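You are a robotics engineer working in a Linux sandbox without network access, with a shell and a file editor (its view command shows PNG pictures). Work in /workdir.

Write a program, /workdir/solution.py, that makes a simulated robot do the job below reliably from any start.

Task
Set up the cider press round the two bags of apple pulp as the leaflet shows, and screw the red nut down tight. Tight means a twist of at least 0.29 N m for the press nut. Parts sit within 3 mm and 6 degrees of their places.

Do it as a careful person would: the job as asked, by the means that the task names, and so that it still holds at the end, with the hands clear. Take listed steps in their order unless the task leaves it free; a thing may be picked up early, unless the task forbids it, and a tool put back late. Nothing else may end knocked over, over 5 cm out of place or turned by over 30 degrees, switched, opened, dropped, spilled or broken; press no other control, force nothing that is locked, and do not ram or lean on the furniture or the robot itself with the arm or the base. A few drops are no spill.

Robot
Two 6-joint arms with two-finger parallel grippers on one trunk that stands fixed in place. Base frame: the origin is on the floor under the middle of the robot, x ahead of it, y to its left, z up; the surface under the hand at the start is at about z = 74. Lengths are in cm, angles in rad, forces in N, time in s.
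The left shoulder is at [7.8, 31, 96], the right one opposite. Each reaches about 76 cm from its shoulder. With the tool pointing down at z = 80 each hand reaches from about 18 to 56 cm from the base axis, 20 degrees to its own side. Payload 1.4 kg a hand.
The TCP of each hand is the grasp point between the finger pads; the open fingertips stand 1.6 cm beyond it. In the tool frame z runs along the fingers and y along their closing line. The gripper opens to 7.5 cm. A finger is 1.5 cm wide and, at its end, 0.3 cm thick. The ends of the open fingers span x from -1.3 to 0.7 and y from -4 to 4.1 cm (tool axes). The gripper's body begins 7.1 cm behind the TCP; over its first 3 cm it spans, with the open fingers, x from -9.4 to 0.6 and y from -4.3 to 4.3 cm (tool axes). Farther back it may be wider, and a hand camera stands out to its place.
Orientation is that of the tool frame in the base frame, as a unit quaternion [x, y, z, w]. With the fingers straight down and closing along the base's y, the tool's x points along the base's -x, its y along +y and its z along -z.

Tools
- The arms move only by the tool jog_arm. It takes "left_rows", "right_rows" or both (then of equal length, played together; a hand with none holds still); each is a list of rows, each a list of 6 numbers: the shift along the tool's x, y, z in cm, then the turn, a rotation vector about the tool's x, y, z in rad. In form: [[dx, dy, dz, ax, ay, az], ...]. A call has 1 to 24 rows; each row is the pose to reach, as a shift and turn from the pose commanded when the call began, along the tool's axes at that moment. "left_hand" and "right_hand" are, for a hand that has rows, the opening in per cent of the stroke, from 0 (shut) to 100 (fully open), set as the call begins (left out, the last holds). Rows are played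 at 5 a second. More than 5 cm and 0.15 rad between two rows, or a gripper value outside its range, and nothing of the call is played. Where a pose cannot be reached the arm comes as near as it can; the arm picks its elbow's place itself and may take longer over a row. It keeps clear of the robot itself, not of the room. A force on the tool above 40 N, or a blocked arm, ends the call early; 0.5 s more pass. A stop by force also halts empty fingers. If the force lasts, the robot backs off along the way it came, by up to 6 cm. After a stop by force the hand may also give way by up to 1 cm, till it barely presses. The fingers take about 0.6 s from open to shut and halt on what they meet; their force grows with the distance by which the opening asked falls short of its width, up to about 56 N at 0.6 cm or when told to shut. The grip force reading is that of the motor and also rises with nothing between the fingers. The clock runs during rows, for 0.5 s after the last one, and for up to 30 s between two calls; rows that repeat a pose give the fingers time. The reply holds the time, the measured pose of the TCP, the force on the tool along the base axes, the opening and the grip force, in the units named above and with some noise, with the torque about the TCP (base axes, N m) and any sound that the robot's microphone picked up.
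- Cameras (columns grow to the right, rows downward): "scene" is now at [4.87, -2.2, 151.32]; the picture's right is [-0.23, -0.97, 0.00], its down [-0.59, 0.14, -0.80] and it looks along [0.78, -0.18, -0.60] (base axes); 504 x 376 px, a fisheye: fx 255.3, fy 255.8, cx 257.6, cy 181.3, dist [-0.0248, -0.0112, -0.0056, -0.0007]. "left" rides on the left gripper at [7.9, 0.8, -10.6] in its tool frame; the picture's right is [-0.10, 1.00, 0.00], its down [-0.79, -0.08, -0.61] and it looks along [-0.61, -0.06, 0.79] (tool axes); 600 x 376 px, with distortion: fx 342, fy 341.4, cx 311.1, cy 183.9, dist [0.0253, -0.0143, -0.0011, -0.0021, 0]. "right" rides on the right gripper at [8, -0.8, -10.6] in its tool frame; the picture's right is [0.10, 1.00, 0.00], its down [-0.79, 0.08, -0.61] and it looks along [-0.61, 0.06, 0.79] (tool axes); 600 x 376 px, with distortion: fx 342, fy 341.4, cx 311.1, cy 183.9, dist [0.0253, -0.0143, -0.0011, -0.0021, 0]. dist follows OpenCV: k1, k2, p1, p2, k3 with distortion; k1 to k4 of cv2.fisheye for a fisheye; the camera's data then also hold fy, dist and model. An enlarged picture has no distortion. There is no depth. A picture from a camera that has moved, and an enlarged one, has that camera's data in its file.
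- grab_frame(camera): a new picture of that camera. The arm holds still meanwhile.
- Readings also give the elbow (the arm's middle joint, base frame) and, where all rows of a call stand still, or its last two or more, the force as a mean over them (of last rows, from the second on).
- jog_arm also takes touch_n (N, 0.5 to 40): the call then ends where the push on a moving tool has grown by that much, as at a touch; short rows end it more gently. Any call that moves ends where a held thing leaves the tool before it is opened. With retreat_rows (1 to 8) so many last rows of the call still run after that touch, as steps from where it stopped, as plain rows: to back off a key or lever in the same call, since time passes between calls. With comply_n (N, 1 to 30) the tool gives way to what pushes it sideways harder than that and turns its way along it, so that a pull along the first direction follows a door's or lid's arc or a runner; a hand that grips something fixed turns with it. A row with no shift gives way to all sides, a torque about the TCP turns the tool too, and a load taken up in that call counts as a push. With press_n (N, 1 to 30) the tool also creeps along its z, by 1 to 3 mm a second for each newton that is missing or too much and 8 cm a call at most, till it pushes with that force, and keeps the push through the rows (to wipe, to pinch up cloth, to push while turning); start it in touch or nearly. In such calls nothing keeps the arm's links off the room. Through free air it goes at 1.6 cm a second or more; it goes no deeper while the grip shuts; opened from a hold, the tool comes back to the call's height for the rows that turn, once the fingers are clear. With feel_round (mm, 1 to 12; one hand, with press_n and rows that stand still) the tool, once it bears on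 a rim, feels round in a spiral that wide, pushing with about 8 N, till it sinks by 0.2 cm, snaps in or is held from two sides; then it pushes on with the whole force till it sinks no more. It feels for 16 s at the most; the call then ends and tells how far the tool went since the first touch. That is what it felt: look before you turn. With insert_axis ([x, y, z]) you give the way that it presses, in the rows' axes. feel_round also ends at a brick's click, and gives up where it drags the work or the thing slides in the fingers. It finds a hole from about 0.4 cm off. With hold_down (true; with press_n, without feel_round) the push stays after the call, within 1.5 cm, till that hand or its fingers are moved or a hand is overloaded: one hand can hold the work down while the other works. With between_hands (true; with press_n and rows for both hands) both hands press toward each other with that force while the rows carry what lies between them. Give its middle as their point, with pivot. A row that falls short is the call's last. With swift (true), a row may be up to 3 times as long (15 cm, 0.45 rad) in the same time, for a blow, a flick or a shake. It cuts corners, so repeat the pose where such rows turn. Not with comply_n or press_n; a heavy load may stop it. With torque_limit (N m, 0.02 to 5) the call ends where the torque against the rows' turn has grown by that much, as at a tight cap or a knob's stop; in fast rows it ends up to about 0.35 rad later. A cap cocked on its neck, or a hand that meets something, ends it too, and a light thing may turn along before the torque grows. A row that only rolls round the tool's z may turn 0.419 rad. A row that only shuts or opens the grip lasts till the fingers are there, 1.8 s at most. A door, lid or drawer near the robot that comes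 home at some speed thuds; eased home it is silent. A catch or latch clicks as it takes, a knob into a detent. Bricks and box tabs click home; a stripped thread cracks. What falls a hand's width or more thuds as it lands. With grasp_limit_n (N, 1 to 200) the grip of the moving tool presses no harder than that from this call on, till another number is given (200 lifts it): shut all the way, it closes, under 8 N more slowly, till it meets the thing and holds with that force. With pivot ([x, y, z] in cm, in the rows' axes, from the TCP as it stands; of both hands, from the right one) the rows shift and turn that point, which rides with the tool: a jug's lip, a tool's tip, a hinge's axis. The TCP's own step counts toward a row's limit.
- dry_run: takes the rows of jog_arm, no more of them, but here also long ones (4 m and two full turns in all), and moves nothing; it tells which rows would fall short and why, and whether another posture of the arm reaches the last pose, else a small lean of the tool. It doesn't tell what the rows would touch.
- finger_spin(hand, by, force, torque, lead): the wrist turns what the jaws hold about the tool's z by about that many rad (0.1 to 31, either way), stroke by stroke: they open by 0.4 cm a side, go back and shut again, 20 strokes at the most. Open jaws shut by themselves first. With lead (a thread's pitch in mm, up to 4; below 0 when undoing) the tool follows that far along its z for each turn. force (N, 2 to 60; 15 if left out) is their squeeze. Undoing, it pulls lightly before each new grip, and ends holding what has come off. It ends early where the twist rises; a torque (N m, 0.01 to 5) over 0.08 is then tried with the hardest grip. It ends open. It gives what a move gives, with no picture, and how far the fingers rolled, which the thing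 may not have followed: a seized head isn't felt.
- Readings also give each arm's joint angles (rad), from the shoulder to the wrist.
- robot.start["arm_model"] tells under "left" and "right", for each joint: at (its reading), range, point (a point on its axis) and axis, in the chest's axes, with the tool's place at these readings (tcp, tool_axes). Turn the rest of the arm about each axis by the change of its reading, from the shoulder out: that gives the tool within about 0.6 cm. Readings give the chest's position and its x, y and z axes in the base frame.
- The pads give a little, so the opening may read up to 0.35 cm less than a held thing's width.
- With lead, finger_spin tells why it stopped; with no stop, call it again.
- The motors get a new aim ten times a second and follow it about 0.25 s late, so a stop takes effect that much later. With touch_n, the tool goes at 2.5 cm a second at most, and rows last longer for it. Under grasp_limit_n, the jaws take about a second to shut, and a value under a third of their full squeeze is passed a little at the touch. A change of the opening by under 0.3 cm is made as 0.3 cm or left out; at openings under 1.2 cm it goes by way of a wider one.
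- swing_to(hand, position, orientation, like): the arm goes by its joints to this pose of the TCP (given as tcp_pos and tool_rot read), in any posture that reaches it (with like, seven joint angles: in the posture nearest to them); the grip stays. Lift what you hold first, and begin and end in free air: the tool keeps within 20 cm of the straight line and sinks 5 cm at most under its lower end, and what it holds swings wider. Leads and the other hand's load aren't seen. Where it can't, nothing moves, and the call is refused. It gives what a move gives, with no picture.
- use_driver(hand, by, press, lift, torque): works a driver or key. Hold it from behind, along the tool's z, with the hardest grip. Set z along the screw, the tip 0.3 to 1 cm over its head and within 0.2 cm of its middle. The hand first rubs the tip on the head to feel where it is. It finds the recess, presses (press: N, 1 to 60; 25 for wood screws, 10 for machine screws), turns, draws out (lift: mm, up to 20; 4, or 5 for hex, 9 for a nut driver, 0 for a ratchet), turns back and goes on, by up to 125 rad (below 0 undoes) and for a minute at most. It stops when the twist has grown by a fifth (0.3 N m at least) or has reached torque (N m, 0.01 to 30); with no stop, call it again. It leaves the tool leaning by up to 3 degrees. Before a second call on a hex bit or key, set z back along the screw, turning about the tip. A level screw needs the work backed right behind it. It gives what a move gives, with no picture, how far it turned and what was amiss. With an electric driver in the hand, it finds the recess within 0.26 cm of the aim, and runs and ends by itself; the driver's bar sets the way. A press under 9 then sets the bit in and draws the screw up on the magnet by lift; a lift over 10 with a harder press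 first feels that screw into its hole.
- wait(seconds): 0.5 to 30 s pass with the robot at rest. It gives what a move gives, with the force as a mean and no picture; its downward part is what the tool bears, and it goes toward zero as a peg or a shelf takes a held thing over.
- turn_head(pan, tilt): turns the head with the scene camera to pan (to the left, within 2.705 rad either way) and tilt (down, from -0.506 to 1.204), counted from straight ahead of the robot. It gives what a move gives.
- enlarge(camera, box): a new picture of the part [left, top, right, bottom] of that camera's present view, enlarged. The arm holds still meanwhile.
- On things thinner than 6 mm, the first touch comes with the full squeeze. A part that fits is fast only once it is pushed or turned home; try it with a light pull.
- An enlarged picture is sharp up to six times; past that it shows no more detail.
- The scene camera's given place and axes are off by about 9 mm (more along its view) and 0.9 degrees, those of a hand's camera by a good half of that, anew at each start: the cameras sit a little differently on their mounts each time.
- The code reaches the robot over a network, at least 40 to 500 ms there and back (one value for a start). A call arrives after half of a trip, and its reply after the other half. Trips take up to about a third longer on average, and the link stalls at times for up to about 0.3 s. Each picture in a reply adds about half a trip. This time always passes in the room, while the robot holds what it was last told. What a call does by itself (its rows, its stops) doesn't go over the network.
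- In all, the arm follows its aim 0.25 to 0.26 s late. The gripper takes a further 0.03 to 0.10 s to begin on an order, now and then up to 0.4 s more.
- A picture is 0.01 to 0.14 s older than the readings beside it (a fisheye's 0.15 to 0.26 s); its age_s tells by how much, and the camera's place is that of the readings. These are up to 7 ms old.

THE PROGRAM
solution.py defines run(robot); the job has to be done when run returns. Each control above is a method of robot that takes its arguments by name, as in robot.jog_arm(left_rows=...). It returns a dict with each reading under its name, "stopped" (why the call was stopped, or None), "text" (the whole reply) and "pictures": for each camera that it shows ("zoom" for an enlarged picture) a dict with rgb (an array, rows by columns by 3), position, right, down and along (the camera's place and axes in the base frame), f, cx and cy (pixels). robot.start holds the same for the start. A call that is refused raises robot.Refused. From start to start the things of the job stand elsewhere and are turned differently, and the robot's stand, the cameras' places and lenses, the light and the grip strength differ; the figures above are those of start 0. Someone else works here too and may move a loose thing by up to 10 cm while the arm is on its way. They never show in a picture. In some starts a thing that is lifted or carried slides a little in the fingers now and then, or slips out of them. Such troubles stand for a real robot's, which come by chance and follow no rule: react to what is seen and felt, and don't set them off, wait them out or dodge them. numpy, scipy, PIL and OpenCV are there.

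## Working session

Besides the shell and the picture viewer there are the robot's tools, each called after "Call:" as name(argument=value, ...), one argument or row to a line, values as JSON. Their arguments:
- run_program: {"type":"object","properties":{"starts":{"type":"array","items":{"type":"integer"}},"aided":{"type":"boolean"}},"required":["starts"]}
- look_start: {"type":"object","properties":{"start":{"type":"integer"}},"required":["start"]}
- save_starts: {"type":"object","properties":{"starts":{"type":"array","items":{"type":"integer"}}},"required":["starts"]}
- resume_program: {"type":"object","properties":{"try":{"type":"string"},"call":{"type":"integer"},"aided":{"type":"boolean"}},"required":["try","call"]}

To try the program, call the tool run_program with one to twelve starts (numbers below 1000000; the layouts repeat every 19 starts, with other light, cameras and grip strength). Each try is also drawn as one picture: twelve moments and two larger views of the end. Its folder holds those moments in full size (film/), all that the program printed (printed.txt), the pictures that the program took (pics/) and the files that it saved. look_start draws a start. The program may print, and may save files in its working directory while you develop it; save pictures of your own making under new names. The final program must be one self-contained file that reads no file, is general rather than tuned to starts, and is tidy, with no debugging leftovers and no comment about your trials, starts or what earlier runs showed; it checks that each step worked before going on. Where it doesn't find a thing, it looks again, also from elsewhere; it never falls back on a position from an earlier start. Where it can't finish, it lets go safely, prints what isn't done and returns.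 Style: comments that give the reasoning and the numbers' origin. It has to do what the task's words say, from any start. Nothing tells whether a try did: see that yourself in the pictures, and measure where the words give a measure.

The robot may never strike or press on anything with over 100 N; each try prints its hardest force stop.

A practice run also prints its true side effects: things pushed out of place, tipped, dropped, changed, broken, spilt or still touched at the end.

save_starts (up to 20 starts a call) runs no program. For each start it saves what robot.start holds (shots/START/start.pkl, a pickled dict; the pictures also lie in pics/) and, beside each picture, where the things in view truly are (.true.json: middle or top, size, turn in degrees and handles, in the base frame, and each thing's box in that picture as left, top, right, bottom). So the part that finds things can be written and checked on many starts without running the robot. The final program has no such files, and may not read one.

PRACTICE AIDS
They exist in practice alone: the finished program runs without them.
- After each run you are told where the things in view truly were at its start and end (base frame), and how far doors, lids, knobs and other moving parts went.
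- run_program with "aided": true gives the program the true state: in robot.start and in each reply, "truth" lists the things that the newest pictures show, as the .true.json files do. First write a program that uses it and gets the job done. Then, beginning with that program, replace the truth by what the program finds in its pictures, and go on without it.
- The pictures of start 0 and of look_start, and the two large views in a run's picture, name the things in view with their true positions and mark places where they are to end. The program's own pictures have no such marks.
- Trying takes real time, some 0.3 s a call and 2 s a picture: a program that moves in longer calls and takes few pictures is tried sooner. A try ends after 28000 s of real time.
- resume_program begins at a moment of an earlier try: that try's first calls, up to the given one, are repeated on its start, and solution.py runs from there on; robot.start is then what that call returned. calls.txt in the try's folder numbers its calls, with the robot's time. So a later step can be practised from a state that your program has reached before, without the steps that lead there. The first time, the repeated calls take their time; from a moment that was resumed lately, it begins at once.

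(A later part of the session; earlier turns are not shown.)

```bash
cd /workdir && tail -38 src/e_arm.py; cat src/g_bench.py
```

```text
    def swing_home(self):
        """Of all moves, only this one names its pose outright; so it makes the commanded pose known again."""
        home = forward(self.side, self.rest)
        self.take_in(self.robot.swing_to(hand=self.name, position=home[:3, 3].tolist(),
                                         orientation=Rotation.from_matrix(home[:3, :3]).as_quat().tolist(),
                                         like=self.reply[f"{self.name}_joint angles"]))
        self.aim, self.adrift, self.trim = home, False, np.zeros(6)

    def untrimmed_aim(self):
        return pose(rot(-self.trim[3:]) @ self.aim[:3, :3], self.aim[:3, 3] - self.trim[:3])

    def move(self, T, speed=0.8):
        """A straight move to a true pose."""
        distance, angle = gap(self.hand.T, T)
        count = int(distance / 1.5 + angle / 0.1) + 1
        path = self.errors.joints_for(between(self.hand.T, T, (np.arange(count) + 1) / count))
        if slack(self.side, path, self.width).min() < -0.03:
            raise Trouble(f"the {self.name} arm can't reach there")
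        self.follow(path, speed)

    def miss(self, T, point):
        """What the hand lacks to T: the shift of a point of it and the turn, along the world's axes."""
        return np.r_[(T - self.hand.T)[:3] @ np.r_[point, 1], rot_vector(T[:3, :3] @ self.hand.T[:3, :3].T)]

    def settle(self, T, within=0.1, point=PAD, tries=5):
        """Trims the command until a point of the hand is where it would be at T; heights count half."""
        for _ in range(tries):
            miss = self.miss(T, point)
            askew = np.linalg.norm(miss[3:]) > 0.017
            if np.linalg.norm(miss[:3] * [1, 1, 0.5]) < within and not askew:
                break
            self.trim += self.miss(T, np.zeros(3)) if askew else np.r_[miss[:3], 0, 0, 0]
            self.trim = self.trim.clip(-np.repeat([2.0, 0.08], 3), np.repeat([2.0, 0.08], 3))
            self.follow([self.errors.joints_for(T)], 0.4)

    def grip(self, opening):
        self.jog([self.aim], opening)


# --------------------------------------------------------------------------
# What is where: kept up to date from the scene camera and the hands' cameras
# --------------------------------------------------------------------------

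class Bench:
    """The robot and the things before it. The world is the scene camera's, levelled on the pan."""

    def __init__(self, robot):
        self.robot = robot
        self.arms = [Arm(robot, "left"), Arm(robot, "right")]
        self.eye = self.view = self.fence = self.area = None
        self.pan = Node(np.eye(4), kind=PAN)
        self.things, self.phantoms = [], []
        self.changed = True     # whether anything was moved since the last panorama

    def obstacles(self, *ignored):
        known = [BASE_PLATE] + ([self.fence, self.pan] + self.things if self.fence else [])
        return [body for body in known if body not in ignored + tuple(arm.held for arm in self.arms)]

    def travel(self, arm, q, opening=None):
        """Takes an arm to joint angles by a free way, after the other has made room."""
        for other in self.arms:
            if other is not arm and q is not arm.rest:
                self.park(other)
        width = arm.width if opening is None else max(arm.width, opening)
        bodies = self.obstacles()
        up, down = (way_up(arm, end, width, bodies) for end in (arm.q, q))
        across = find_path(arm, up[-1], down[-1], width, bodies)
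        if len(up) > 1:
            arm.follow(up[1:], 1.5)
        arm.trim = arm.trim * (arm.held is not None) * np.r_[EZ, 0, 0, 0]
        for corner in across:
            arm.follow([corner], opening=opening)
        if len(down) > 1:
            arm.settle(arm.errors.true_pose(down[-1]), 0.3)
            arm.follow(down[-2::-1], 1.2)

    def park(self, arm):
        if np.abs(arm.q - arm.rest).max() > 0.1:
            self.travel(arm, arm.rest)
        if arm.adrift:
            arm.swing_home()

    def zoom(self, centre, half):
        """An enlargement of the scene camera's view, about these tangents of the viewing angles."""
        box = fisheye_box(self.robot.start["pictures"]["scene"], centre - half, centre + half)
        return self.robot.enlarge(camera="scene", box=box)["pictures"]["zoom"]

    def panorama(self):
        """The whole table in eight enlargements, with both arms out of the way."""
        for arm in self.arms:
            self.park(arm)
        if self.eye is None:
            self.robot.turn_head(pan=0.0, tilt=1.0)
        tiles = [self.zoom(np.array(centre), 0.225) for centre in itertools.product((-0.6, -0.2, 0.2, 0.6), (-0.2, 0.22))]
        picture = stitch(tiles, (-0.81, -0.41), (0.81, 0.43))
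        self.eye = self.eye or Node(camera_pose(picture))
        self.view, self.changed = View(picture, self.eye), False
        return self.view

    def ground(self):
        view = self.panorama() if self.changed else self.view
        return Ground(view, self.obstacles(), self.area)

    def survey(self):
        """Checks the loose and the doubtful things against a new panorama, and looks for those that are missing."""
        view = self.panorama()
        self.relocate_pan(view)
        for thing in self.loose() + [thing for thing in self.things if thing.parent is self.pan and not thing.quality]:
            others = [body for body in [self.pan] + self.things if body is not thing]
            probe = Node(thing.world, kind=thing.kind)
            prior = spread(0.3, 5) if thing.parent else spread((0.15, 0.15, 0), (0, 0, 2), probe.T)
            share, count = agreement([settle(view, probe, others, prior)])
            if thing.parent and share > 0.6:
                thing.place(probe.T)
                thing.quality, thing.doubt = 1.0, prior
            elif thing.quality < SURE or (count > 25 and share < 0.5):
                self.forget(thing)
        finder = Finder(view, [self.pan] + self.things, self.phantoms, WORK_AREA)
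        self.things += finder.accept(SURE)
        self.fence = find_fence(view, self.pan, self.things)
        if self.area is None:
            # The table reaches at least as far as the parts on it do, and the trays a little farther.
            points = np.vstack([apply(thing.world, thing.kind.points)[:, :2] for thing in [self.pan] + self.things])
            self.area = np.array([points.min(0) - 2, points.max(0) + 2])
            self.area[0, 0] = table_edge(view, self.pan, points[:, 0].min()) + 1
        if not self.phantoms:       # while nothing has misled the hands, a part that half shows will be standing
            self.things += finder.accept(LIKELY, self.on_table)
        self.find(view, True, LIKELY)

    def find(self, view, fallen, least):
        area = self.area + [[-3, -12], [8, 12]]     # a part may have been moved, or have toppled
        self.things += Finder(view, [self.pan] + self.things, self.phantoms, area, fallen).accept(least, self.on_table)

    def forget(self, thing):
        self.things.remove(thing)
        thing.parent = None

    def on_table(self, thing):
        """Whether a thing is near the others, and not a drawing on the leaflet."""
        x, y = thing.T[:2, 3]
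        behind = self.view.on_level(self.view.project(thing.T[None, :3, 3]), TABLE + 1)
        return x > self.area[0, 0] - 3 and self.area[0, 1] - 12 < y < self.area[1, 1] + 12 \
            and self.fence.shape.distance(behind)[0] > 0

    def complete(self):
        return len(self.things) == sum(kind.count for kind in KINDS)

    def hunt(self):
        """Looks from the hands' cameras, at each tray and before and behind the pan, for what the head doesn't see."""
        for (ahead, aside, turn), arm in itertools.product(((0, 30, -30), (0, 38, 30), (16, 8, 0), (-10, 8, 0)), self.arms):
            if self.complete() or any(arm.held for arm in self.arms):
                break
            picture = self.peer(arm, self.pan.T[:3, 3] + [ahead, aside * arm.side, 3], STROKE, turn * arm.side, 0, 0)
            view = picture and View(picture, arm.camera)
            if view and self.look(arm, [view])[1] > 0.55:
                for fallen in (False, True):
                    self.find(view, fallen, SURE)

    def loose(self, kind=None):
        """The things that are neither in the press nor in a hand."""
        return [thing for thing in self.things if thing.parent is None and kind in (None, thing.kind)]

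    def pan_stands(self, view):
        """Whether the pan is still where it is thought to be."""
        probe = Node(self.pan.T, kind=PAN)
        outline = settle(view, probe, self.things, spread((0.3, 0.3, 0), (0, 0, 1.5)))
        return agreement([outline])[0] > 0.65 and gap(probe.T, self.pan.T)[0] < 0.3

    def relocate_pan(self, view):
        start, first = self.pan.T, self.pan.doubt is None
        if not first:
            outline = settle(view, self.pan, self.things, spread((0.3, 0.3, 0), (0, 0, 1.5)))
            if agreement([outline])[0] > 0.7:
                return face_pan(view, self.pan, self.things)
        if not find_pan(view, self.pan, self.things, level_camera=first):
            self.pan.T = start
            raise Trouble("the pan isn't to be seen")
        self.pan.doubt = spread((0.04, 0.04, 0), (0, 0, 0.15))

    def overlook(self, thing):
        """An enlarged view of a thing from the head."""
        seen = (inv(self.eye.T) @ thing.world)[:3, 3]
        return View(self.zoom(seen[:2] / seen[2], 0.17), self.eye)

    def grab(self, arm, thing=None):
        """A view of the hand's camera; and one of a thing from the head, as the first hardly tells its distance."""
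        views = [View(self.robot.grab_frame(camera=arm.name)["pictures"][arm.name], arm.camera)]
        return views + [self.overlook(thing)] if thing else views

    def look(self, arm, views, focus=None, prior=None):
        """Fits the hand's pose, and one thing's within a prior, to the views.

        Returns the share of that thing's outline which is found, and the same for all the rest.
        """
        bodies = [self.pan] + self.things + arm.parts
        eye = arm.camera.world[:3, 3]
        around = [body for body in [self.pan] + self.things
                  if body is not focus and np.linalg.norm(body.world[:3, 3] - eye) < 45]
        priors = {arm.hand: root(arm.errors.prior(arm.q)[0]), **{body: body.doubt for body in around}}
        if focus:
            priors[focus] = focus.doubt if prior is None else prior
        means = {node: node.T for node in priors}

        def outlines(things, views):
            return [Outline(view, thing, bodies + arm.bulk() * (view.camera is self.eye))
                    for view in views for thing in things]

        for scale in (1, 0.35) if np.abs(priors[arm.hand][3:]).max() > 0.015 else (1,):
            search(outlines(around, views[:1]), arm.hand, scale * priors[arm.hand], 800)
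        for scale in (1, 0.3) if focus else ():
            search(outlines([focus], views), focus, scale * priors[focus], 800)
        own, others = outlines([focus] * bool(focus), views), outlines(around, views[:1])
        covariances = refine(own + others + outlines(arm.fingers + around, views[1:]), priors, means)
        # The arm's bulk is only roughly known, so what the head fails to see doesn't count against the thing.
        share = max(share * min(count / 20, 1) for share, count in (agreement(own), agreement(own[:1])))
        rest, count = agreement(others)
        rest = rest if count > 40 else share
        self.note(arm, views, focus, share, rest, means, covariances)
        if rest > 0.55:
            arm.errors.learn(arm.q, arm.hand.T, covariances[arm.hand])
        elif count > 40:    # perhaps the hand is farther off than the filter thinks possible
            arm.errors.covariance += np.diag(0.15 * Errors.SIGMAS) ** 2
        arm.hand.T = arm.errors.true_pose(arm.q)
        for node in around + [focus] * bool(focus):
            if node is focus and share > 0.55:
                node.doubt = root(covariances[node] + np.diag(np.repeat([0.025, rad(0.3)], 3) ** 2))
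            elif node is not self.pan or rest <= 0.55:
                node.T = means[node]
        return share, rest

    def choose(self, arm, views, thing, guesses, prior):
        """Fits a thing from each of several guesses, and leaves it where most of its outline is found."""
        bodies, fits = [self.pan] + self.things + arm.parts, []
        for thing.T in guesses:
            for scale in (1, 0.3):
                outlines = [Outline(view, thing, bodies + arm.bulk() * (view.camera is self.eye)) for view in views]
                search(outlines, thing, scale * prior(thing.T), 300)
            refine(outlines, {thing: prior(thing.T)})
            share, count = agreement(outlines)
            fits.append(((share - 0.5) * np.sqrt(count), thing.T))
        thing.T = max(fits, key=lambda fit: fit[0])[1]

    def note(self, *args):
        pass

    def peer(self, arm, target, opening, turn, pitch, roll):
        """A picture of a point from the hand's camera, at about these angles; None where the arm can't get there."""
        heading = np.degrees(np.arctan2(*(target - shoulder(arm.side))[1::-1]))
        # The point is to lie some 30 cm before the camera, in the part of the picture above the fingers.
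        T = np.array([tool_pose(target, heading + turn, pitch + more, roll) @ shift(5, 0, -back)
                      for more in (0, 12, 24, 36) for back in (24, 21, 18)])
        good = (arm.leeway(T, STROKE) > 0.12) & (clearance(arm, T, STROKE, self.obstacles()) >= FAR)
        if not good.any():
            return None
        self.travel(arm, arm.errors.joints_for(T[good.argmax()]), opening)
        arm.take_in(self.robot.wait(seconds=0.7))
        return self.robot.grab_frame(camera=arm.name)["pictures"][arm.name]

    def calibrate(self, arm):
        """Learns the arm's errors from views of the pan, and the camera's mount from its own fingers."""
        shots, arm.errors = [], Errors(arm.side)
        arm.take_in(arm.reply)
        for opening_and_angles in ((2.5, 0, 30, 0), (5.0, 25, 12, 15), (3.5, -25, 20, -15)):
            picture = self.peer(arm, self.pan.T[:3, 3] + 4 * EZ, *opening_and_angles)
            if picture:
                shots.append((picture, arm.width))
                self.fit_mount(arm, shots)
                self.look(arm, [View(picture, arm.camera)])
        # Had the pan been moved meanwhile, that would have passed for an error of the arm.
        self.park(arm)
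        if not self.pan_stands(self.overlook(self.pan)):
            raise Trouble("the pan has been moved")
        arm.calibrated = True

    def fit_mount(self, arm, shots):
        hand = Node(np.eye(4))
        camera, prior = Node(arm.camera.T, hand), spread((0.4, 0.4, 0.9), 0.3)
        rigs = [(View(picture, camera), [Node(shift(y=side * width / 2), hand, FINGER_SHAPES[side]) for side in (1, -1)])
                for picture, width in shots]

        def outlines():
            return [Outline(view, finger, fingers) for view, fingers in rigs for finger in fingers]

        for scale in (1.1, 0.6, 0.2) if len(shots) == 1 else (0.2,):
            search(outlines(), camera, scale * prior)
        refine(outlines(), {camera: prior}, {camera: arm.mount})
        arm.camera.T = camera.T
```

```bash
cd /workdir && cat src/h_work.py src/i_job.py
```

```text
# --------------------------------------------------------------------------
# Taking a part and setting it into a place
# --------------------------------------------------------------------------

NEARLY = 1.0    # a part that is no farther than this from its place is shifted there without being taken out


def approach(bench, thing, grips):
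    """Brings the open fingers close before a thing, and finds it from there.

    Tells whether the grip is still about as good as planned, now that the thing's pose is better known.
    """
    arm, kind, grip = grips.arm, thing.kind, grips.only([0])
    planned = pick_costs(grip, thing, bench.obstacles())[0]

    def target(back):
        return backed_off(thing.world @ grip.T[0], back)

    arm.intent = target(0)
    bench.travel(arm, arm.errors.joints_for(target(stand_off(kind))), min(grip.widths[0] + GAPE, STROKE))
    for back, extra in ((stand_off(kind), 0.3), (2.0, 0.08)):
        arm.move(target(back))
        arm.settle(target(back), 0.25)
        prior = np.c_[thing.doubt, spread((extra, extra, 0), (0, 0, 10 * extra), thing.world)]
        if bench.look(arm, bench.grab(arm), thing, prior)[0] < 0.55:
            bench.phantoms.append(thing.world)
            thing.quality = 0.0
            raise Trouble(f"the {kind.name} isn't where it was seen")
        thing.quality = 1.0
        if back > 2 and pick_costs(grip, thing, bench.obstacles())[0] > planned + 4:
            return False
    return True


def grasp(bench, thing, grips):
    """Closes the fingers on the thing that they have approached; returns its pose in the hand."""
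    arm, grip, width = grips.arm, grips.T[0], grips.widths[0]
    bench.changed = True
    for back, within in ((0.5, 0.15), (0.0, 0.1)):
        arm.move(backed_off(thing.world @ grip, back), 0.5)
        arm.settle(backed_off(thing.world @ grip, back), within, tries=3)
    hold = inv(arm.hand.T) @ thing.world
    arm.grip(0)
    if not -0.6 - SKEW_GAPE * grips.skew < arm.width - width < 0.6:
        thing.quality = 0.0
        arm.grip(min(width + GAPE, STROKE))
        withdraw(arm, stand_off(thing.kind))
        raise Trouble(f"the fingers didn't close on the {thing.kind.name}")
    # The pads square the part up and centre it; along their faces it stays as it was.
    return from_row(to_row(hold @ grip) * [1, 0, 1, 0, 1, 0]) @ inv(grip)


def pick(bench, thing, grips, lift=3.0):
    """Takes a thing and lifts it."""
    arm = grips.arm
    thing.T = grasp(bench, thing, grips)
    thing.parent, thing.doubt, arm.held = arm.hand, None, thing
    arm.move(raised(arm.hand.T, lift), 0.6)


def withdraw(arm, distance):
    """Draws the open fingers back, slowly at first, as far as the joints allow."""
    way = np.array([backed_off(arm.hand.T, back) for back in np.linspace(0, distance, 7)])
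    room = arm.leeway(way, arm.width)
    way = way[np.cumprod(room >= min(room[0] - 0.01, 0)) > 0]
    arm.move(way[:3][-1], 0.4)
    if len(way) > 3:
        arm.move(way[-1])
    arm.intent = None


def check_hold(bench, arm, askew=False):
    """Looks how the held thing lies in the fingers, and where the hand is."""
    thing = arm.held
    loose = 3 if thing.kind in (BAG, HOOP) else 1
    usual = spread((0.15, 0.04 * loose, 0.15), (0.5 * loose, 1.2 * loose, 0.5 * loose), thing.T, PAD)
    views = bench.grab(arm, thing)
    share, rest = (0, 0) if askew else bench.look(
        arm, views, thing, usual if thing.doubt is None else np.c_[thing.doubt, 0.4 * usual])
    if share < 0.6:
        # It has turned or slid between the pads, by however much.
        turns = [np.zeros(3)] + [angle * axis for axis in np.eye(3) for angle in (-44, -33, -22, -11, 11, 22, 33, 44)]
        guesses = [shift(*PAD) @ turned(*turn) @ shift(*-PAD) @ thing.T for turn in turns]
        bench.choose(arm, views, thing, guesses, lambda T: spread((0.5, 0.15, 0.6), 4, T, PAD))
        share, rest = bench.look(arm, views, thing, spread(0.15, 2, thing.T, PAD))
    if share < 0.6:
        raise Trouble(f"the {thing.kind.name} isn't in the fingers as it was")
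    if rest < 0.55:
        raise Trouble("the things round the hand aren't where they were seen")


def foot_of(arm):
    """The middle of the held thing's underside, in the hand's frame."""
    points = apply(arm.held.T, arm.held.kind.points)
    heights = points @ arm.hand.T[2, :3]
    return points[heights < heights.min() + 0.5].mean(0)


def lower(arm, target, end, entry, wiggles=()):
    """Creeps down from free air until the hand is `end` over the target or is held up; returns its height.

    The arm is soft: 4.5 mm more lag than in free air is a push of a few newtons. Held up
    by that, it rubs the part in ever wider circles (wiggles: each one's middle and radius) until it slips in.
    It steers only down to `entry`, from where the part is led.
    """
    foot, wiggles = foot_of(arm), list(wiggles)
    miss = arm.miss(target, foot)
    start = height = aim = -miss[2]
    lag = 1.2       # as much as friction may swallow before the arm sets out
    while height > end:
        if height - aim < lag + 0.45:
            step = 0.25 if min(start - height, height - end) < 0.9 else 0.5
            aim -= step
            path = shift(z=aim)[None]
        elif wiggles and height > end + 0.55:
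            step, (middle, radius) = np.inf, wiggles.pop(0)
            arm.trim[:2] += 0.5 * miss[:2]
            circle = middle + radius * rot(np.outer(np.linspace(0, 2 * np.pi, 9), EZ))[:, 0]
            path = shift(z=aim) @ pose(p=np.r_[circle, np.zeros((1, 3))])
        else:
            break
        arm.follow(arm.errors.joints_for(path @ target), 0.4)
        miss = arm.miss(target, foot)
        moved, height = height + miss[2], -miss[2]
        print("     %.2f %.2f lag %.2f" % (aim, height, height - aim), miss[:2], arm.force, "w" * (step > 9))
        if moved > 0.5 * step:
            lag = height - aim
            arm.trim[:2] += 0.7 * miss[:2] * (height > entry)
    return height


def seat(bench, arm, place):
    """Brings the held thing into a place, still holding it; returns the turn in which it will lie."""
    thing, costs = arm.held, put_costs(present_grip(arm), place, bench.obstacles())[:, 0]
    if not np.isfinite(costs.min()):
        raise Trouble(f"the {thing.kind.name} is held so that it can't be set down there")
    nearly = place.error(thing)[0] < NEARLY and not place.led
    goal = place.turns[gap(place.world @ place.turns, thing.world)[1].argmin() if nearly else costs.argmin()]

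    def target(offset=(0, 0, 0)):
        return place.world @ shift(*offset) @ goal @ inv(thing.T)

    def aim_at(offset, speed, aside=0.0):
        arm.move(target(offset), speed)
        arm.settle(target(offset), 0.15, foot_of(arm))
        check_hold(bench, arm)
        bias = shift(*aside * unit((thing.world - arm.camera.world)[:2, 3]))
        arm.settle(bias @ target(offset), 0.05, foot_of(arm), 8)
        return bias

    arm.intent = target()
    if not nearly:
        first, hover = place.way_in
        bench.travel(arm, arm.errors.joints_for(target(first)))
        arm.settle(target(first), 0.2, foot_of(arm))
        check_hold(bench, arm)
        bench.changed = True
        # Trays and the table differ by 4 mm, so a part that is only set down is lowered until it is felt to stand.
        end = -0.7 if place.base is None else place.drop + (-0.1 if place.led else 0.25)
        # The wider circle lies towards the side that the part came from, so that a stave doesn't shove a bag.
        outward = place.world[:3, :3] @ (np.array(first) * [0.1, 0.1, 0])
        entry, wiggles = (hover[2] - 0.4, ((0, 0.4), (outward, 0.7))) if place.led else (-np.inf, ())
        # If it doesn't go in, it is tried a little nearer and farther, as the hand's camera judges that least well.
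        for aside in (0, 0, 0.25, -0.25, 0.5, -0.5) if place.led else (0, 0.12, -0.12, 0.25):
            height = lower(arm, aim_at(hover, 0.6, aside) @ target(), end, entry, wiggles)
            if height < place.drop + (0.45 if place.base else 0.8):
                break
        else:
            arm.move(target(hover))
            raise Trouble(f"the {thing.kind.name} doesn't go down into its place")
    if place.base and not place.led:
        aim_at((0, 0, place.drop), 0.4)
    return goal


def let_go(bench, arm, thing):
    """Opens the fingers so far that they have as much room outside as they have to the thing."""
    # The command is eased to where the hand is, or the arm would spring when the fingers open.
    arm.follow([arm.q], 0.4)
    way = np.array([backed_off(arm.hand.T, distance) for distance in (0, 0.75, 1.5, 3.0)])
    openings = np.minimum(arm.width + LET_GO + np.arange(0, 1.5, 0.2), STROKE)
    inside, outside = (np.array([clearance(arm, way, opening, bodies).min() for opening in openings])
                       for bodies in ([thing], bench.obstacles(thing)))
    arm.grip(openings[np.argmax(np.minimum(inside, np.minimum.accumulate(outside)) - 0.1 * openings)])
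    if arm.held:
        thing.hang_on(None)
        thing.doubt, arm.held = spread(0.15, 1.5), None


def set_down(bench, arm):
    """Lowers the held thing onto whatever is under it, and lets go; the last resort."""
    height = apply(arm.held.world, arm.held.kind.points)[:, 2].min() - TABLE
    try:
        lower(arm, raised(arm.hand.T, -height), -0.7, -np.inf)
        let_go(bench, arm, arm.held)
        withdraw(arm, 5.0)
    except (Trouble, bench.robot.Refused) as trouble:
        print(f"Trouble: {trouble}")


def put(bench, arm, place):
    """Sets the held thing into a place, lets go, and looks where it has come to rest."""
    thing = arm.held
    goal = seat(bench, arm, place)
    let_go(bench, arm, thing)
    thing.T, thing.parent, place.thing = place.T @ goal, place.base, thing
    withdraw(arm, stand_off(thing.kind))
    views = bench.grab(arm, thing)
    for prior in (spread((0.2, 0.2, 0.15), (1, 1, 2), thing.world), spread(0.7, 7)):
        if bench.look(arm, views, thing, prior)[0] > 0.6:
            return
    thing.quality = 0.0
    raise Trouble(f"the {thing.kind.name} didn't stay where it was put")


# --------------------------------------------------------------------------
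# Moving the pan, and screwing the nut down
# --------------------------------------------------------------------------

WITHIN_REACH = 47.5     # with the spindle farther out than this, the places behind it can't be reached
TIGHT = 0.45            # N m; the task asks for 0.29, and the reading is only good to about 0.1


def way_to_draw(bench):
    """How far the pan should be drawn towards the robot, without its rim passing the table's edge."""
    beyond = max((inv(arm.errors.base(arm.errors.state)) @ bench.pan.T)[0, 3] for arm in bench.arms) - WITHIN_REACH
    return min(beyond + 2.5, bench.pan.T[0, 3] - 10.5 - bench.area[0, 0]) if beyond > 0 else 0.0


def draw_pan_near(bench):
    """Slides the pan towards the robot by its rim; pulled by the spindle, it would tip."""
    pan = bench.pan
    goal = shift(-way_to_draw(bench)) @ pan.T
    options = []
    for arm in bench.arms:
        grips = all_grips(arm, PAN)
        site = (pan.T @ grips.T)[:, :2, 3] - pan.T[:2, 3]
        aside = np.abs(np.arctan2(site[:, 1], -site[:, 0]))     # pulled off its middle, it swings round
        options.append(grips.plus(5 * aside + pick_costs(grips, pan, bench.obstacles())
                                  + pick_costs(grips, Node(goal, kind=PAN), bench.obstacles(pan))))
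    grips = min(options, key=lambda grips: grips.cost)
    if not np.isfinite(grips.cost):
        raise Trouble("no hand can draw the pan near")
    if not approach(bench, pan, grips):
        return
    arm, hold = grips.arm, grasp(bench, pan, grips)
    target = shift(goal[0, 3] - pan.T[0, 3]) @ arm.hand.T
    arm.move(target, 0.5)
    # The arm gives by some 6 cm before the pan follows; at 9 cm, about 25 N, something is in the way.
    while arm.miss(target, PAD)[0] < -0.5 and arm.trim[0] > -9:
        arm.trim[:2] += arm.miss(target, PAD)[:2].clip((-2, -0.5), (2, 0.5))
        arm.follow([arm.errors.joints_for(target)], 0.4)
    arm.trim[:2] = 0
    moved = arm.hand.T @ hold
    pan.T = flat(*moved[:2, 3], TABLE, yaw_of(moved))
    let_go(bench, arm, pan)
    withdraw(arm, 5.0)
    bench.survey()


def best_stroke(bench, nut):
    """The grip on the nut that allows the longest turn clockwise, and that turn (rad)."""
    angles = rad(np.arange(0, 201, 10))
    turned_nut = nut.world @ pose(rot(-angles[:, None] * EZ))
    options = []
    for arm in bench.arms:
        grips = all_grips(arm, NUT)
        grips = grips.plus(pick_costs(grips, nut, bench.obstacles()))
        if len(grips.T):
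            T = turned_nut @ grips.T[:, None]
            free = arm.leeway(T, STROKE) > 0.07
            free &= arm.leeway(backed_off(T, stand_off(NUT)), STROKE) > 0.03
            arcs = angles[np.cumprod(free, axis=1).sum(1).clip(1) - 1]
            idle = np.abs(arm.q - arm.rest).max() < 0.1     # changing hands takes time
            costs = 0.3 * grips.costs - np.minimum(arcs, np.pi) + 0.5 * idle
            k = costs.argmin()
            options.append((costs[k], grips.only([k]), min(arcs[k], np.pi)))
    if not options or min(options, key=lambda option: option[0])[2] < 0.3:
        raise Trouble("no hand can turn the nut")
    return min(options, key=lambda option: option[0])[1:]


def turn_nut(bench, nut):
    """Gives the nut one stroke; returns by how much it turned (rad), and the twist at the end."""
    grips, arc = best_stroke(bench, nut)
    if not approach(bench, nut, grips):
        return 0.0, False
    grasp(bench, nut, grips)
    arm, hold = grips.arm, inv(grips.arm.hand.T) @ nut.world
    start, angle, before, twist = nut.world, 0.0, arm.moment[2], 0.0
    for goal in np.linspace(0, arc, int(arc / 0.55) + 2)[1:]:
        # A light push makes the thread take, and lets the hand follow the nut down.
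        sunk = (arm.hand.T @ hold)[2, 3] - start[2, 3] - 0.35
        path = shift(z=sunk) @ start @ pose(rot(-np.linspace(angle, goal, 5)[1:, None] * EZ)) @ inv(hold)
        arm.follow(arm.errors.joints_for(path), 1.0, torque_limit=TIGHT)
        angle, twist = goal, arm.moment[2] - before
        print("   turn %.2f" % goal, arm.miss(path[-1], hold[:3, 3]), arm.force, arm.moment, arm.reply["stopped"])
        if arm.reply["stopped"] or twist > 0.7:
            break
    now = arm.hand.T @ hold
    nut.place(shift(z=now[2, 3] - start[2, 3]) @ start @ flat(yaw=yaw_of(inv(start) @ now)))
    nut.doubt, stopped = spread((0.03, 0.03, 0.15), (0.3, 0.3, 4)), arm.reply["stopped"] or twist > 0.7
    let_go(bench, arm, nut)
    withdraw(arm, stand_off(NUT))
    return -wrap(yaw_of(inv(start) @ now) + np.pi / 2) + np.pi / 2, bool(stopped)


# --------------------------------------------------------------------------
# The job
# --------------------------------------------------------------------------

TRIES = 5       # for each part


class Job:
    """Works through the leaflet. After any trouble it takes stock and goes on from what it then sees."""

    def __init__(self, robot):
        self.bench = Bench(robot)
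        self.steps = leaflet_steps(self.bench.pan)
        self.tight, self.draws = False, 0

    def do(self):
        self.persist(self.prepare)
        for step in self.steps:
            # The far places come first, as the hand has to reach over the near ones.
            for place in sorted(step, key=lambda place: -place.world[0, 3]):
                self.persist(self.fill, place)
        self.persist(self.tighten)

    def persist(self, action, *arguments):
        for tries_left in range(TRIES - 1, -1, -1):
            try:
                if tries_left < TRIES - 1:
                    self.recover()
                return action(*arguments)
            except (Trouble, self.bench.robot.Refused) as trouble:
                print(f"Trouble: {trouble}")
                if not tries_left:
                    raise

    def recover(self):
        bench = self.bench
        for arm in bench.arms:
            if arm.intent is not None:
                arm.shunned.append(arm.intent)
            arm.intent = None
            if arm.held and arm.width < arm.held.kind.widths.min() - 0.6:
                bench.phantoms.append(arm.held.world)
                bench.forget(arm.held)      # it has slipped out; the survey looks for it
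                arm.held = None
        bench.survey()
        if all(arm.calibrated for arm in bench.arms):
            bench.hunt()

    def prepare(self):
        bench = self.bench
        if bench.fence is None:
            bench.survey()
        for arm in bench.arms:
            if not arm.calibrated:
                bench.calibrate(arm)
        bench.hunt()    # a part that isn't known would be run into

    def fill(self, place):
        """Gets a part into a place, by way of a resting place if need be, and puts it right if it sits off."""
        bench = self.bench
        for _ in range(14):
            if place.filled():
                return
            held = [arm.held for arm in bench.arms if arm.held]
            astray = [place.thing] if place.thing and place.thing.parent is bench.pan else []
            things = held or astray or bench.loose(place.kind)
            if not things:
                raise Trouble(f"a {place.kind.name} is missing")
            cost, thing, grips, goal = plan(bench, place, things)
            # A far pan leaves room before it to pass the bags from hand to hand; all else needs it near.
            if not held and self.draws < 3 and way_to_draw(bench) > 1.5 and (place.kind is not BAG or cost > AWKWARD):
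                self.draws += 1
                draw_pan_near(bench)
                continue
            if not np.isfinite(cost):
                raise Trouble(f"no hand can bring a {place.kind.name} to its place")
            print("plan", place.kind.name, grips.arm.name, "%.1f %.1f" % (cost, grips.cost), grips.skew, thing.world[:3, 3], "->", goal.world[:3, 3], goal is place)
            if thing.quality < SURE and bench.changed:
                bench.survey()      # with fewer things in the way, a doubtful one shows better
                continue
            if not held:
                if not approach(bench, thing, grips):
                    continue
                nearly = goal is place and not place.led and place.error(thing)[0] < NEARLY - 0.3
                pick(bench, thing, grips, place.drop if nearly else 3.0)
                if grips.skew:
                    check_hold(bench, grips.arm, askew=True)
                    continue
            put(bench, grips.arm, goal)
            print("  placed", place.kind.name, "%.2f cm %.1f deg" % tuple(np.multiply(goal.error(thing), [1, 57.3])))
            place.leeway += 0.04 * bool(astray)     # what won't sit better after a few tries has to do
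        raise Trouble(f"the {place.kind.name} doesn't get into its place")

    def tighten(self):
        place = self.steps[-1][0]
        self.fill(place)
        nut = place.thing
        for _ in range(40):
            angle, stopped = turn_nut(self.bench, nut)
            print("stroke %.2f" % angle, stopped, nut.T[:3, 3])
            if stopped and angle < 0.3:
                self.tight = True
                return
        raise Trouble("the nut doesn't get tight")

    def leave(self, arm):
        """Empties a hand and takes it out of the way."""
        bench = self.bench
        if arm.held:
            spot = resting_place(bench, arm.held, [present_grip(arm)])[2]
            if spot:
                put(bench, arm, spot)
            else:
                set_down(bench, arm)
        bench.park(arm)

    def undone(self):
        kinds = [place.kind.name for step in self.steps for place in step if not place.filled()]
        return [f"{kinds.count(name)} x {name} not in place" for name in dict.fromkeys(kinds)] \
            + ["the nut isn't tight"] * (not self.tight)


def run(robot):
    job = Job(robot)
    try:
        job.do()
    except (Trouble, robot.Refused) as trouble:
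        print(f"Giving up: {trouble}")
    for arm in sorted(job.bench.arms, key=lambda arm: arm.held is None):
        try:
            job.leave(arm)
        except (Trouble, robot.Refused) as trouble:
            print(f"Trouble: {trouble}")
            if arm.held:
                set_down(job.bench, arm)
    print("Not done: " + "; ".join(job.undone()) if job.undone() else "The press is set up and the nut is tight.")
```

```bash
cd /workdir && cat exp/ed.py exp/st.py exp/rl.py; cat src/c_parts.py
```

```text
def sub(f,a,b,n=1):
    f='src/'+[x for x in __import__('os').listdir('src') if x.startswith(f)][0] if len(f)==1 else f
    s=open(f).read(); assert s.count(a)>=1,(f,a); open(f,'w').write(s.replace(a,b) if n==0 else s.replace(a,b,n))
def cut(f,a,b,new):
    f='src/'+[x for x in __import__('os').listdir('src') if x.startswith(f)][0] if len(f)==1 else f
    s=open(f).read(); i=s.index(a); j=s.index(b,i+1) if b else len(s); open(f,'w').write(s[:i]+new+s[j:])
# offline: load a state of a run, with the last panorama before it
import glob,types,sys,os
for f in sorted(glob.glob('src/*.py'))+['dev.py']: exec(open(f).read())
import io,zlib
class _Robot: pass
_Job=Job
_s=open('exp/dbg.py').read(); exec(_s[_s.index('def _load'):_s.index('_recover=')])
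def state(path):
    job=_load(open(path,'rb').read(),None); b=job.bench; folder=os.path.dirname(path); call=int(path[-8:-4])
    L=[l.split() for l in open(folder+'/calls.txt') if l[0].isdigit()]; k=sum(l[3]=='enlarge' for l in L if int(l[0])<=call+14)//8-1
    if k>=0: b.view=View(run_pano(folder,k),b.eye); b.panorama=lambda:b.view
    return job,b
def why(b,p):
    t=b.loose(p.kind); B=b.obstacles(); G=[all_grips(a,p.kind) for a in b.arms]
    return 'NO[put %s pick %s]'%(np.round([g.plus(put_costs(g,p,B).min(0)).cost for g in G],1),[(x.T[:2,3].round(),np.round([g.plus(pick_costs(g,x,B)).cost for g in G],1),len(b.ground().spots(x))) for x in t])
exec(open('exp/st.py').read())
import re
def pics_by_call(folder):
    calls=[int(l.split()[0]) for l in open(folder+'/calls.txt') if l[0].isdigit() and l.split()[3] in ('grab_frame','enlarge')]
    fs=sorted((f for f in glob.glob(folder+'/pics/*.png') if '/000_' not in f),key=lambda f:int(os.path.basename(f).split('_')[0]))
    return dict(zip(calls,fs))
def at_look(folder,L,width):
    """The bench (as at the last state before it) with the hand where it was for this look."""
    call=int(re.search(r'  L%d c(\d+)'%L,open(folder+'/log.txt').read()).group(1))
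    st=max(f for f in glob.glob(folder+'/state*.bin') if int(f[-8:-4])<=call)
    job=_load(open(st,'rb').read(),None); b=job.bench; F=pics_by_call(folder)
    fs=[F[call-1],F[call]] if 'zoom' in F[call] else [F[call]]; name=fs[0].split('_')[-1][:-4]
    arm=b.arms[name=='right']; P=pic(fs[0]); read=camera_pose(P)@inv(arm.mount)
    r=dict(arm.reply); r[name+'_tool_rot']=Rotation.from_matrix(read[:3,:3]).as_quat(); r[name+'_tcp_pos']=read[:3,3]; r[name+'_gripper_width']=width; arm.take_in(r)
    return job,b,arm,[View(P,arm.camera)]+[View(pic(f),b.eye) for f in fs[1:]]


# --------------------------------------------------------------------------
# The parts of the press. Their sizes are fitted to enlarged pictures of them;
# each part's origin is the middle of its box, with z up as it sits in the press.
# --------------------------------------------------------------------------

TABLE = 74.0            # the table's top
TRAY = TABLE + 0.4      # the floor of the trays
PAN_FLOOR = 3.3         # heights in the pan's frame: origin on the table under the spindle,
SLOT_TOP = 4.82         # y towards the tab
SPINDLE_TOP = 19.7
THREAD_START = 18.95     # where the nut's underside comes to rest before it is turned
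SLOT_RING = 7.12        # the middle of the slots, from the spindle


def pan_shape():
    s = Shape(0.4)
    s.cylinder(11.2, 0, PAN_FLOOR - 0.02, rims=()).cylinder(11.23, PAN_FLOOR, 5.09, bore=10.89, rims=())
    s.arc(11.23, 5.09, 1)
    s.arc(10.89, 5.09, 1, -1)
    s.shade = 1
    for k in range(10):
        frame = flat(yaw=rad(36 * k))
        for y in (SLOT_RING - 0.8, SLOT_RING + 0.8):
            s.box((-1.7, y - 0.13, PAN_FLOOR), (1.7, y + 0.13, SLOT_TOP), frame=frame, edges=None)
            for side in (-1, 1):    # blur makes a bright wall look a little thicker than it is
                s.line((-1.7, y + side * 0.17, SLOT_TOP), (1.7, y + side * 0.17, SLOT_TOP),
                       EZ, side * EY, frame=frame)
        s.box((-0.35, 6.83, PAN_FLOOR), (0.35, 8.16, SLOT_TOP), frame=flat(yaw=rad(36 * k + 18)), edges="top")
    s.shade = 0
    s.cylinder(0.7, PAN_FLOOR, SPINDLE_TOP - 0.4, rims=(-1,))
    s.cylinder(0.56, SPINDLE_TOP - 0.4, SPINDLE_TOP, rims=(1,))
    s.box((-2.22, 11.1, 4.5), (2.22, 13.05, 4.9), edges="top")
    s.cylinder(0.65, 11.2, 13.0, frame=pose(rot(np.pi / 2 * EX), (0, 0, 3.94)), rims=(1,))
    return s.finish(21)


def bag_shape():
    """A round cushion, cut flat 1 cm from its axis and domed above and below."""
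    rings = []
    for z, r, chord in ((0, 4.2, 2.2), (0.45, 5.62, 1.12), (1.45, 5.82, 1.0),
                        (5.0, 5.85, 0.98), (6.2, 5.7, 1.13), (6.5, 4.2, 2.2)):
        a = np.linspace(np.arcsin(chord / r), np.pi - np.arcsin(chord / r), 13)
        rings.append(np.c_[0.985 * r * np.cos(a), r * np.sin(a) - 3.4, np.full(13, z - 3.25)])
    return Shape(0.4).loft(rings).hull(rings).finish(7.5)


def hoop_shape():
    s = Shape(0.4)
    s.cylinder(8.45, 0.6, 0.9, bore=6.89, rims=(1,)).cylinder(8.45, -0.9, 0.9, bore=8.1, rims=())
    s.arc(8.45, -0.9, -1)
    return s.finish(8.6)


def board_shape():
    s = Shape().half_disc(6.26, 0.9, -0.75, 0.75, frame=shift(y=-3.55))
    return s.box((-0.81, -1.7, 0.75), (0.81, 1.72, 2.55), 0.08).finish(7)


def nut_shape():
    s = Shape(0.2).cylinder(1.66, -1.38, 1.38, bore=0.755)
    for side in (-1, 1):
        s.cylinder(0.545, 1.6, 4.95, radius=0.2, frame=pose(rot(side * np.pi / 2 * EY), 0.52 * EZ), rims=(1,))
    return s.finish(5.2)


def box_shape(size, radius=0.0, bore=None):
    half = np.array(size) / 2
    return Shape().box(-half, half, radius, bore).finish(np.linalg.norm(half))


def surface_points(shape, spacing=0.45):
    """Points on a shape's edges, about evenly spread: they stand for it in clearance tests."""
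    E = shape.edges
    points = E[:, :3] + unit(E[:, 6:9] + E[:, 9:12]) * E[:, 12:13]
    return points[np.unique(np.rint(points / spacing), axis=0, return_index=True)[1]]


PAD = np.array([-0.3, 0.0, 0.9])    # the middle of the finger pads, in the tool's frame


def pinches(width, axis, sites, frames=(np.eye(4),), angles=np.arange(0, 360, 12)):
    """Grips that close along an axis of the part: the tool's pose on it, the width, and a cost.

    sites: where the pads' middle may lie, each with its cost. angles: from where round that axis the fingers may come.
    """
    grips = []
    for frame, (*site, cost), y, angle in itertools.product(frames, sites, (axis, -axis), rad(angles)):
        z = rot(angle * axis) @ -(EZ if abs(axis[2]) < 0.5 else EX)
        grips.append((frame @ pose(np.c_[np.cross(y, z), y, z], site) @ shift(*-PAD), width, cost))
    return grips


def ring(step):
    return [turned(about_z=angle) for angle in np.arange(0, 360, step)]


class Kind:
    """What is known of one sort of part.

    colour: which of a view's colour masks its pixels pass.
    rests: the ways it can lie, the usual one first, each with the angle after which it looks the same again.
    alike: the turns that leave it as it is.
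    uneven: by how much (cm) its true outline may stray from the shape's.
    hollow: whether one looks through it at its middle.
    sunk: the level up to which a holder may hide it while it stands.
    """

    def __init__(self, name, count, shape, colour, rests, alike=(np.eye(4),), grips=(),
                 uneven=0.0, hollow=False, sunk=None):
        self.name, self.count, self.shape, self.colour = name, count, shape, colour
        self.rests = [(shift(z=height) @ turned(*turn), period) for turn, height, period in rests]
        self.alike, self.uneven, self.hollow, self.sunk = np.array(alike), uneven, hollow, sunk
        self.points = surface_points(shape)
        if grips:
            self.grips, self.widths, self.costs = map(np.array, zip(*grips))

    def all_round(self, rests, least_step=7.2):
        """The rests in all turns about the upright, so close that no point is more than about 0.3 cm off."""
        poses = []
        for rest, period in rests:
            width = np.linalg.norm(apply(rest, self.points)[:, :2], axis=1).max()
            poses += [flat(yaw=yaw) @ rest for yaw in np.arange(0, rad(period), max(0.6 / width, rad(least_step)))]
        return poses

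    def leanings(self):
        """The ways it can lean on something, some 14 degrees apart; the golden angle spreads them evenly."""
        heights, turns = np.linspace(0.98, -0.1, 300), 2.39996 * np.arange(300)
        ups, rests = [rest[2, :3] for rest, _ in self.rests], []
        for up in np.c_[np.sqrt(1 - heights[:, None] ** 2) * np.c_[np.cos(turns), np.sin(turns)], heights]:
            if (self.alike[:, :3, :3] @ up @ np.transpose(ups)).max() < np.cos(rad(12)):
                ups.append(up)
                R = rot(unit(np.cross(up, EZ)) * np.arccos(up[2]))
                rests.append((pose(R, -(self.points @ up).min() * EZ), 360))
        return rests


UPRIGHT, ON_FRONT, ON_SIDE, UPSIDE_DOWN = (0, 0, 0), (90, 0, 0), (0, 90, 0), (180, 0, 0)
BOX_TURNS = [np.eye(4), turned(180, 0, 0), turned(0, 180, 0), turned(0, 0, 180)]
BOTH_ENDS = [np.eye(4), turned(0, 0, 180)]
NEARLY_LEVEL = np.r_[64:81:4, -80:-63:4]

PAN = Kind("pan", 1, pan_shape(), "red", [], hollow=True,
           grips=[grip for grip in pinches(0.34, EY, [(0, 11.06, 4.75, 0)], ring(9)) if grip[0][2, 2] < -0.7])
BAG = Kind("bag", 2, bag_shape(), "cloth", [(UPRIGHT, 3.25, 360), (ON_FRONT, 2.4, 180)],
           [np.eye(4), turned(0, 180, 0)], uneven=0.1,
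           grips=[grip for x, width in ((0, 4.85), (1.2, 4.8), (2.2, 4.6), (3.0, 4.3), (3.6, 3.95))
                  for grip in pinches(width, EY, [(side * x, width / 2 - 2.4, z, 0.5 * x + 0.4 * z)
                                                  for side in {1, -1 if x else 1} for z in (0.9, 1.6)],
                                      [np.eye(4), turned(0, 180, 0)])])
STAVE = Kind("stave", 10, box_shape((3.45, 1.2, 9.0), 0.15), "oak",
             [(UPRIGHT, 4.5, 180), (ON_FRONT, 0.6, 180), (ON_SIDE, 1.725, 180)], BOX_TURNS,
             pinches(1.2, EY, [(0, 0, 3.2, 0), (-0.8, 0, 3.6, 0.5), (0.8, 0, 3.6, 0.5)], BOX_TURNS[:2])
             + pinches(3.45, EX, [(0, 0, 3.4, 1.0), (0, 0, 3.9, 1.5), (0, 0.35, 2.8, 2), (0, -0.35, 2.8, 2),
                                  (0, 0.55, 4.0, 2.5), (0, -0.55, 4.0, 2.5)], BOX_TURNS[:2])
             # At the end of its reach, a hand lies nearly level and gets only the stave's tip.
             + pinches(3.45, EX, [(0, y, 4.2, 3) for y in (-0.6, 0, 0.6)], BOX_TURNS[:2], NEARLY_LEVEL)
             + pinches(1.2, EY, [(x, 0, 4.2, 3) for x in (-1.3, 1.3)], BOX_TURNS[:2], NEARLY_LEVEL),
             sunk=TRAY + 1.4)
HOOP = Kind("hoop", 1, hoop_shape(), "grey", [(UPRIGHT, 0.9, 1)], ring(20),
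            pinches(1.56, EY, [(0, 7.67, 0.9, 0)], ring(20)), hollow=True)
BOARD = Kind("half board", 2, board_shape(), "pale", [(UPRIGHT, 0.75, 360)],
             grips=pinches(1.62, EX, [(0, 0, 1.85, 0), (0, -0.9, 1.85, 0.4), (0, 0.9, 1.85, 0.6),
                                      (0, 0, 2.2, 1.0), (0, -0.8, 2.2, 1.2)])
             + pinches(3.42, EY, [(0, 0, 1.85, 0.8)]))
BLOCK = Kind("block", 2, box_shape((2.4, 8.57, 3.0), 0.08), "oak",
             [(UPRIGHT, 1.5, 180), (ON_SIDE, 1.2, 180)], BOX_TURNS,
             pinches(2.4, EX, [(0, y, z, 0.2 * y + z - 0.4) for y in (0, 2, 3.3) for z in (0.4, 1.1, 1.45)], BOX_TURNS)
             + pinches(3.0, EZ, [(0, y, 0, 1.0) for y in (-3, 0, 3)]))
CROSS = Kind("drilled block", 1, box_shape((10.4, 4.04, 2.15), bore=0.785), "pale",
             [(UPRIGHT, 1.075, 180), (ON_FRONT, 2.02, 180)], BOX_TURNS,
             pinches(4.04, EY, [(x, 0, 0.15, 0.3 * x) for x in (0, 2.2, 4.0)], BOX_TURNS)
             + pinches(2.15, EZ, [(x, 0, 0, 1.0) for x in (-3, 3)]), hollow=True)
WASHER = Kind("washer", 1, Shape(0.2).cylinder(1.98, -0.465, 0.465, bore=0.78).finish(2.1), "grey",
              [(UPRIGHT, 0.465, 1)], ring(20), pinches(3.96, EY, [(0, 0, 0.45, 0), (0, 0, 0.6, 0.5)], ring(20)[:9]),
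              hollow=True)
NUT = Kind("nut", 1, nut_shape(), "red", [(UPRIGHT, 1.38, 180)], BOTH_ENDS,
           [(turned(about_z=skew) @ T, width, abs(skew) / 30) for skew in (0, -15, 15, -28, 28)
            for T, width, _ in pinches(3.32, EY, [(0, 0, 0.2, 0)])], hollow=True)
KINDS = (HOOP, BAG, BOARD, CROSS, BLOCK, STAVE, NUT, WASHER)


class Place:
    """Where a part is to go, in the frame of `base`.

    way_in: offsets in the place's own axes, by which the part comes to stand just over its seat.
    led: whether a slot or the spindle leads it from there on.
    drop: how far over its seat it is let go. Pressed down, the soft arm would slide it aside.
    graze: by how much the fingers may come closer to the press than is usual.
    turns: the turns of the part that will do.
    """

    def __init__(self, kind, T, way_in, base=None, led=False, drop=0.0, graze=0.0, turns=None):
        self.kind, self.T, self.way_in, self.base = kind, T, way_in, base
        self.led, self.drop, self.graze = led, drop, graze
        self.turns = kind.alike if turns is None else np.array(turns)
        self.thing = None
        self.leeway = 0.3 if led or kind is HOOP else 0.15     # what is led can't be off by more than its play

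    @property
    def world(self):
        return self.T if self.base is None else self.base.world @ self.T

    def error(self, thing):
        """How far (cm) and by what angle a thing is off this place; its height is known to 1 mm only."""
        offset = inv(self.world) @ thing.world
        angle = tilt_of(offset) if len(self.turns) > 4 else gap(self.turns, offset)[1].min()
        return np.linalg.norm(np.r_[offset[:2, 3], max(abs(offset[2, 3]) - 0.1, 0)]), angle

    def filled(self):
        if self.thing is None or self.thing.parent is not self.base:
            return False
        distance, angle = self.error(self.thing)
        return self.kind is NUT or (distance < self.leeway and angle < rad(4.5))    # the nut has a way to go yet


def leaflet_steps(pan):
    """The leaflet's steps 2 to 10, each a list of places; step 1 is the pan itself.

    Each part stands on the one before it, so the heights add up from the pan's floor.
    """
    bags, boards, blocks, cross, washer = PAN_FLOOR + np.cumsum([0.03, 6.51, 1.53, 3.06, 2.22])

    def places(kind, angles, x, y, z, *way_in, **options):
        return [Place(kind, turned(about_z=angle) @ shift(x, y, z), way_in, pan, **options) for angle in angles]

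    def on_spindle(kind, foot, **options):
        rise = SPINDLE_TOP - foot
        return places(kind, [0], 0, 0, foot + kind.rests[0][0][2, 3], (0, 0, rise + 1.5), (0, 0, rise + 0.4),
                      led=True, **options)

    def staves(first):
        rise = SLOT_TOP - PAN_FLOOR
        return places(STAVE, first + 36 * np.arange(5), 0, SLOT_RING, PAN_FLOOR + 4.5,
                      (0, 2.0, rise + 1.8), (0, 0, rise + 0.45), led=True)

    return [places(BAG, (0, 180), 0, 3.4, bags + 3.25, (0, 1.5, 3.8), (0, 0, 2.2), drop=0.22),
            staves(0), staves(180),
            # The inner finger would land on a stave and tip it, so the hoop is let go as its skirt gets round them.
            places(HOOP, [0], 0, 0, PAN_FLOOR + 8.45, (0, 0, 10.8), (0, 0, 2.1), drop=1.1),
            # Behind the spindle, a board can only be reached with the spindle between the fingers.
            places(BOARD, (0, 180), 0, 3.54, boards + 0.75, (0, 1.5, 4.6), (0, 0, 3.3), drop=0.25, graze=0.3),
            places(BLOCK, (0, 180), 2.8, 0, blocks + 1.5, (0.7, 0, 3.4), (0, 0, 2.0), drop=0.22),
            on_spindle(CROSS, cross, drop=0.25), on_spindle(WASHER, washer, drop=0.25),
            on_spindle(NUT, THREAD_START, turns=ring(20))]
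```

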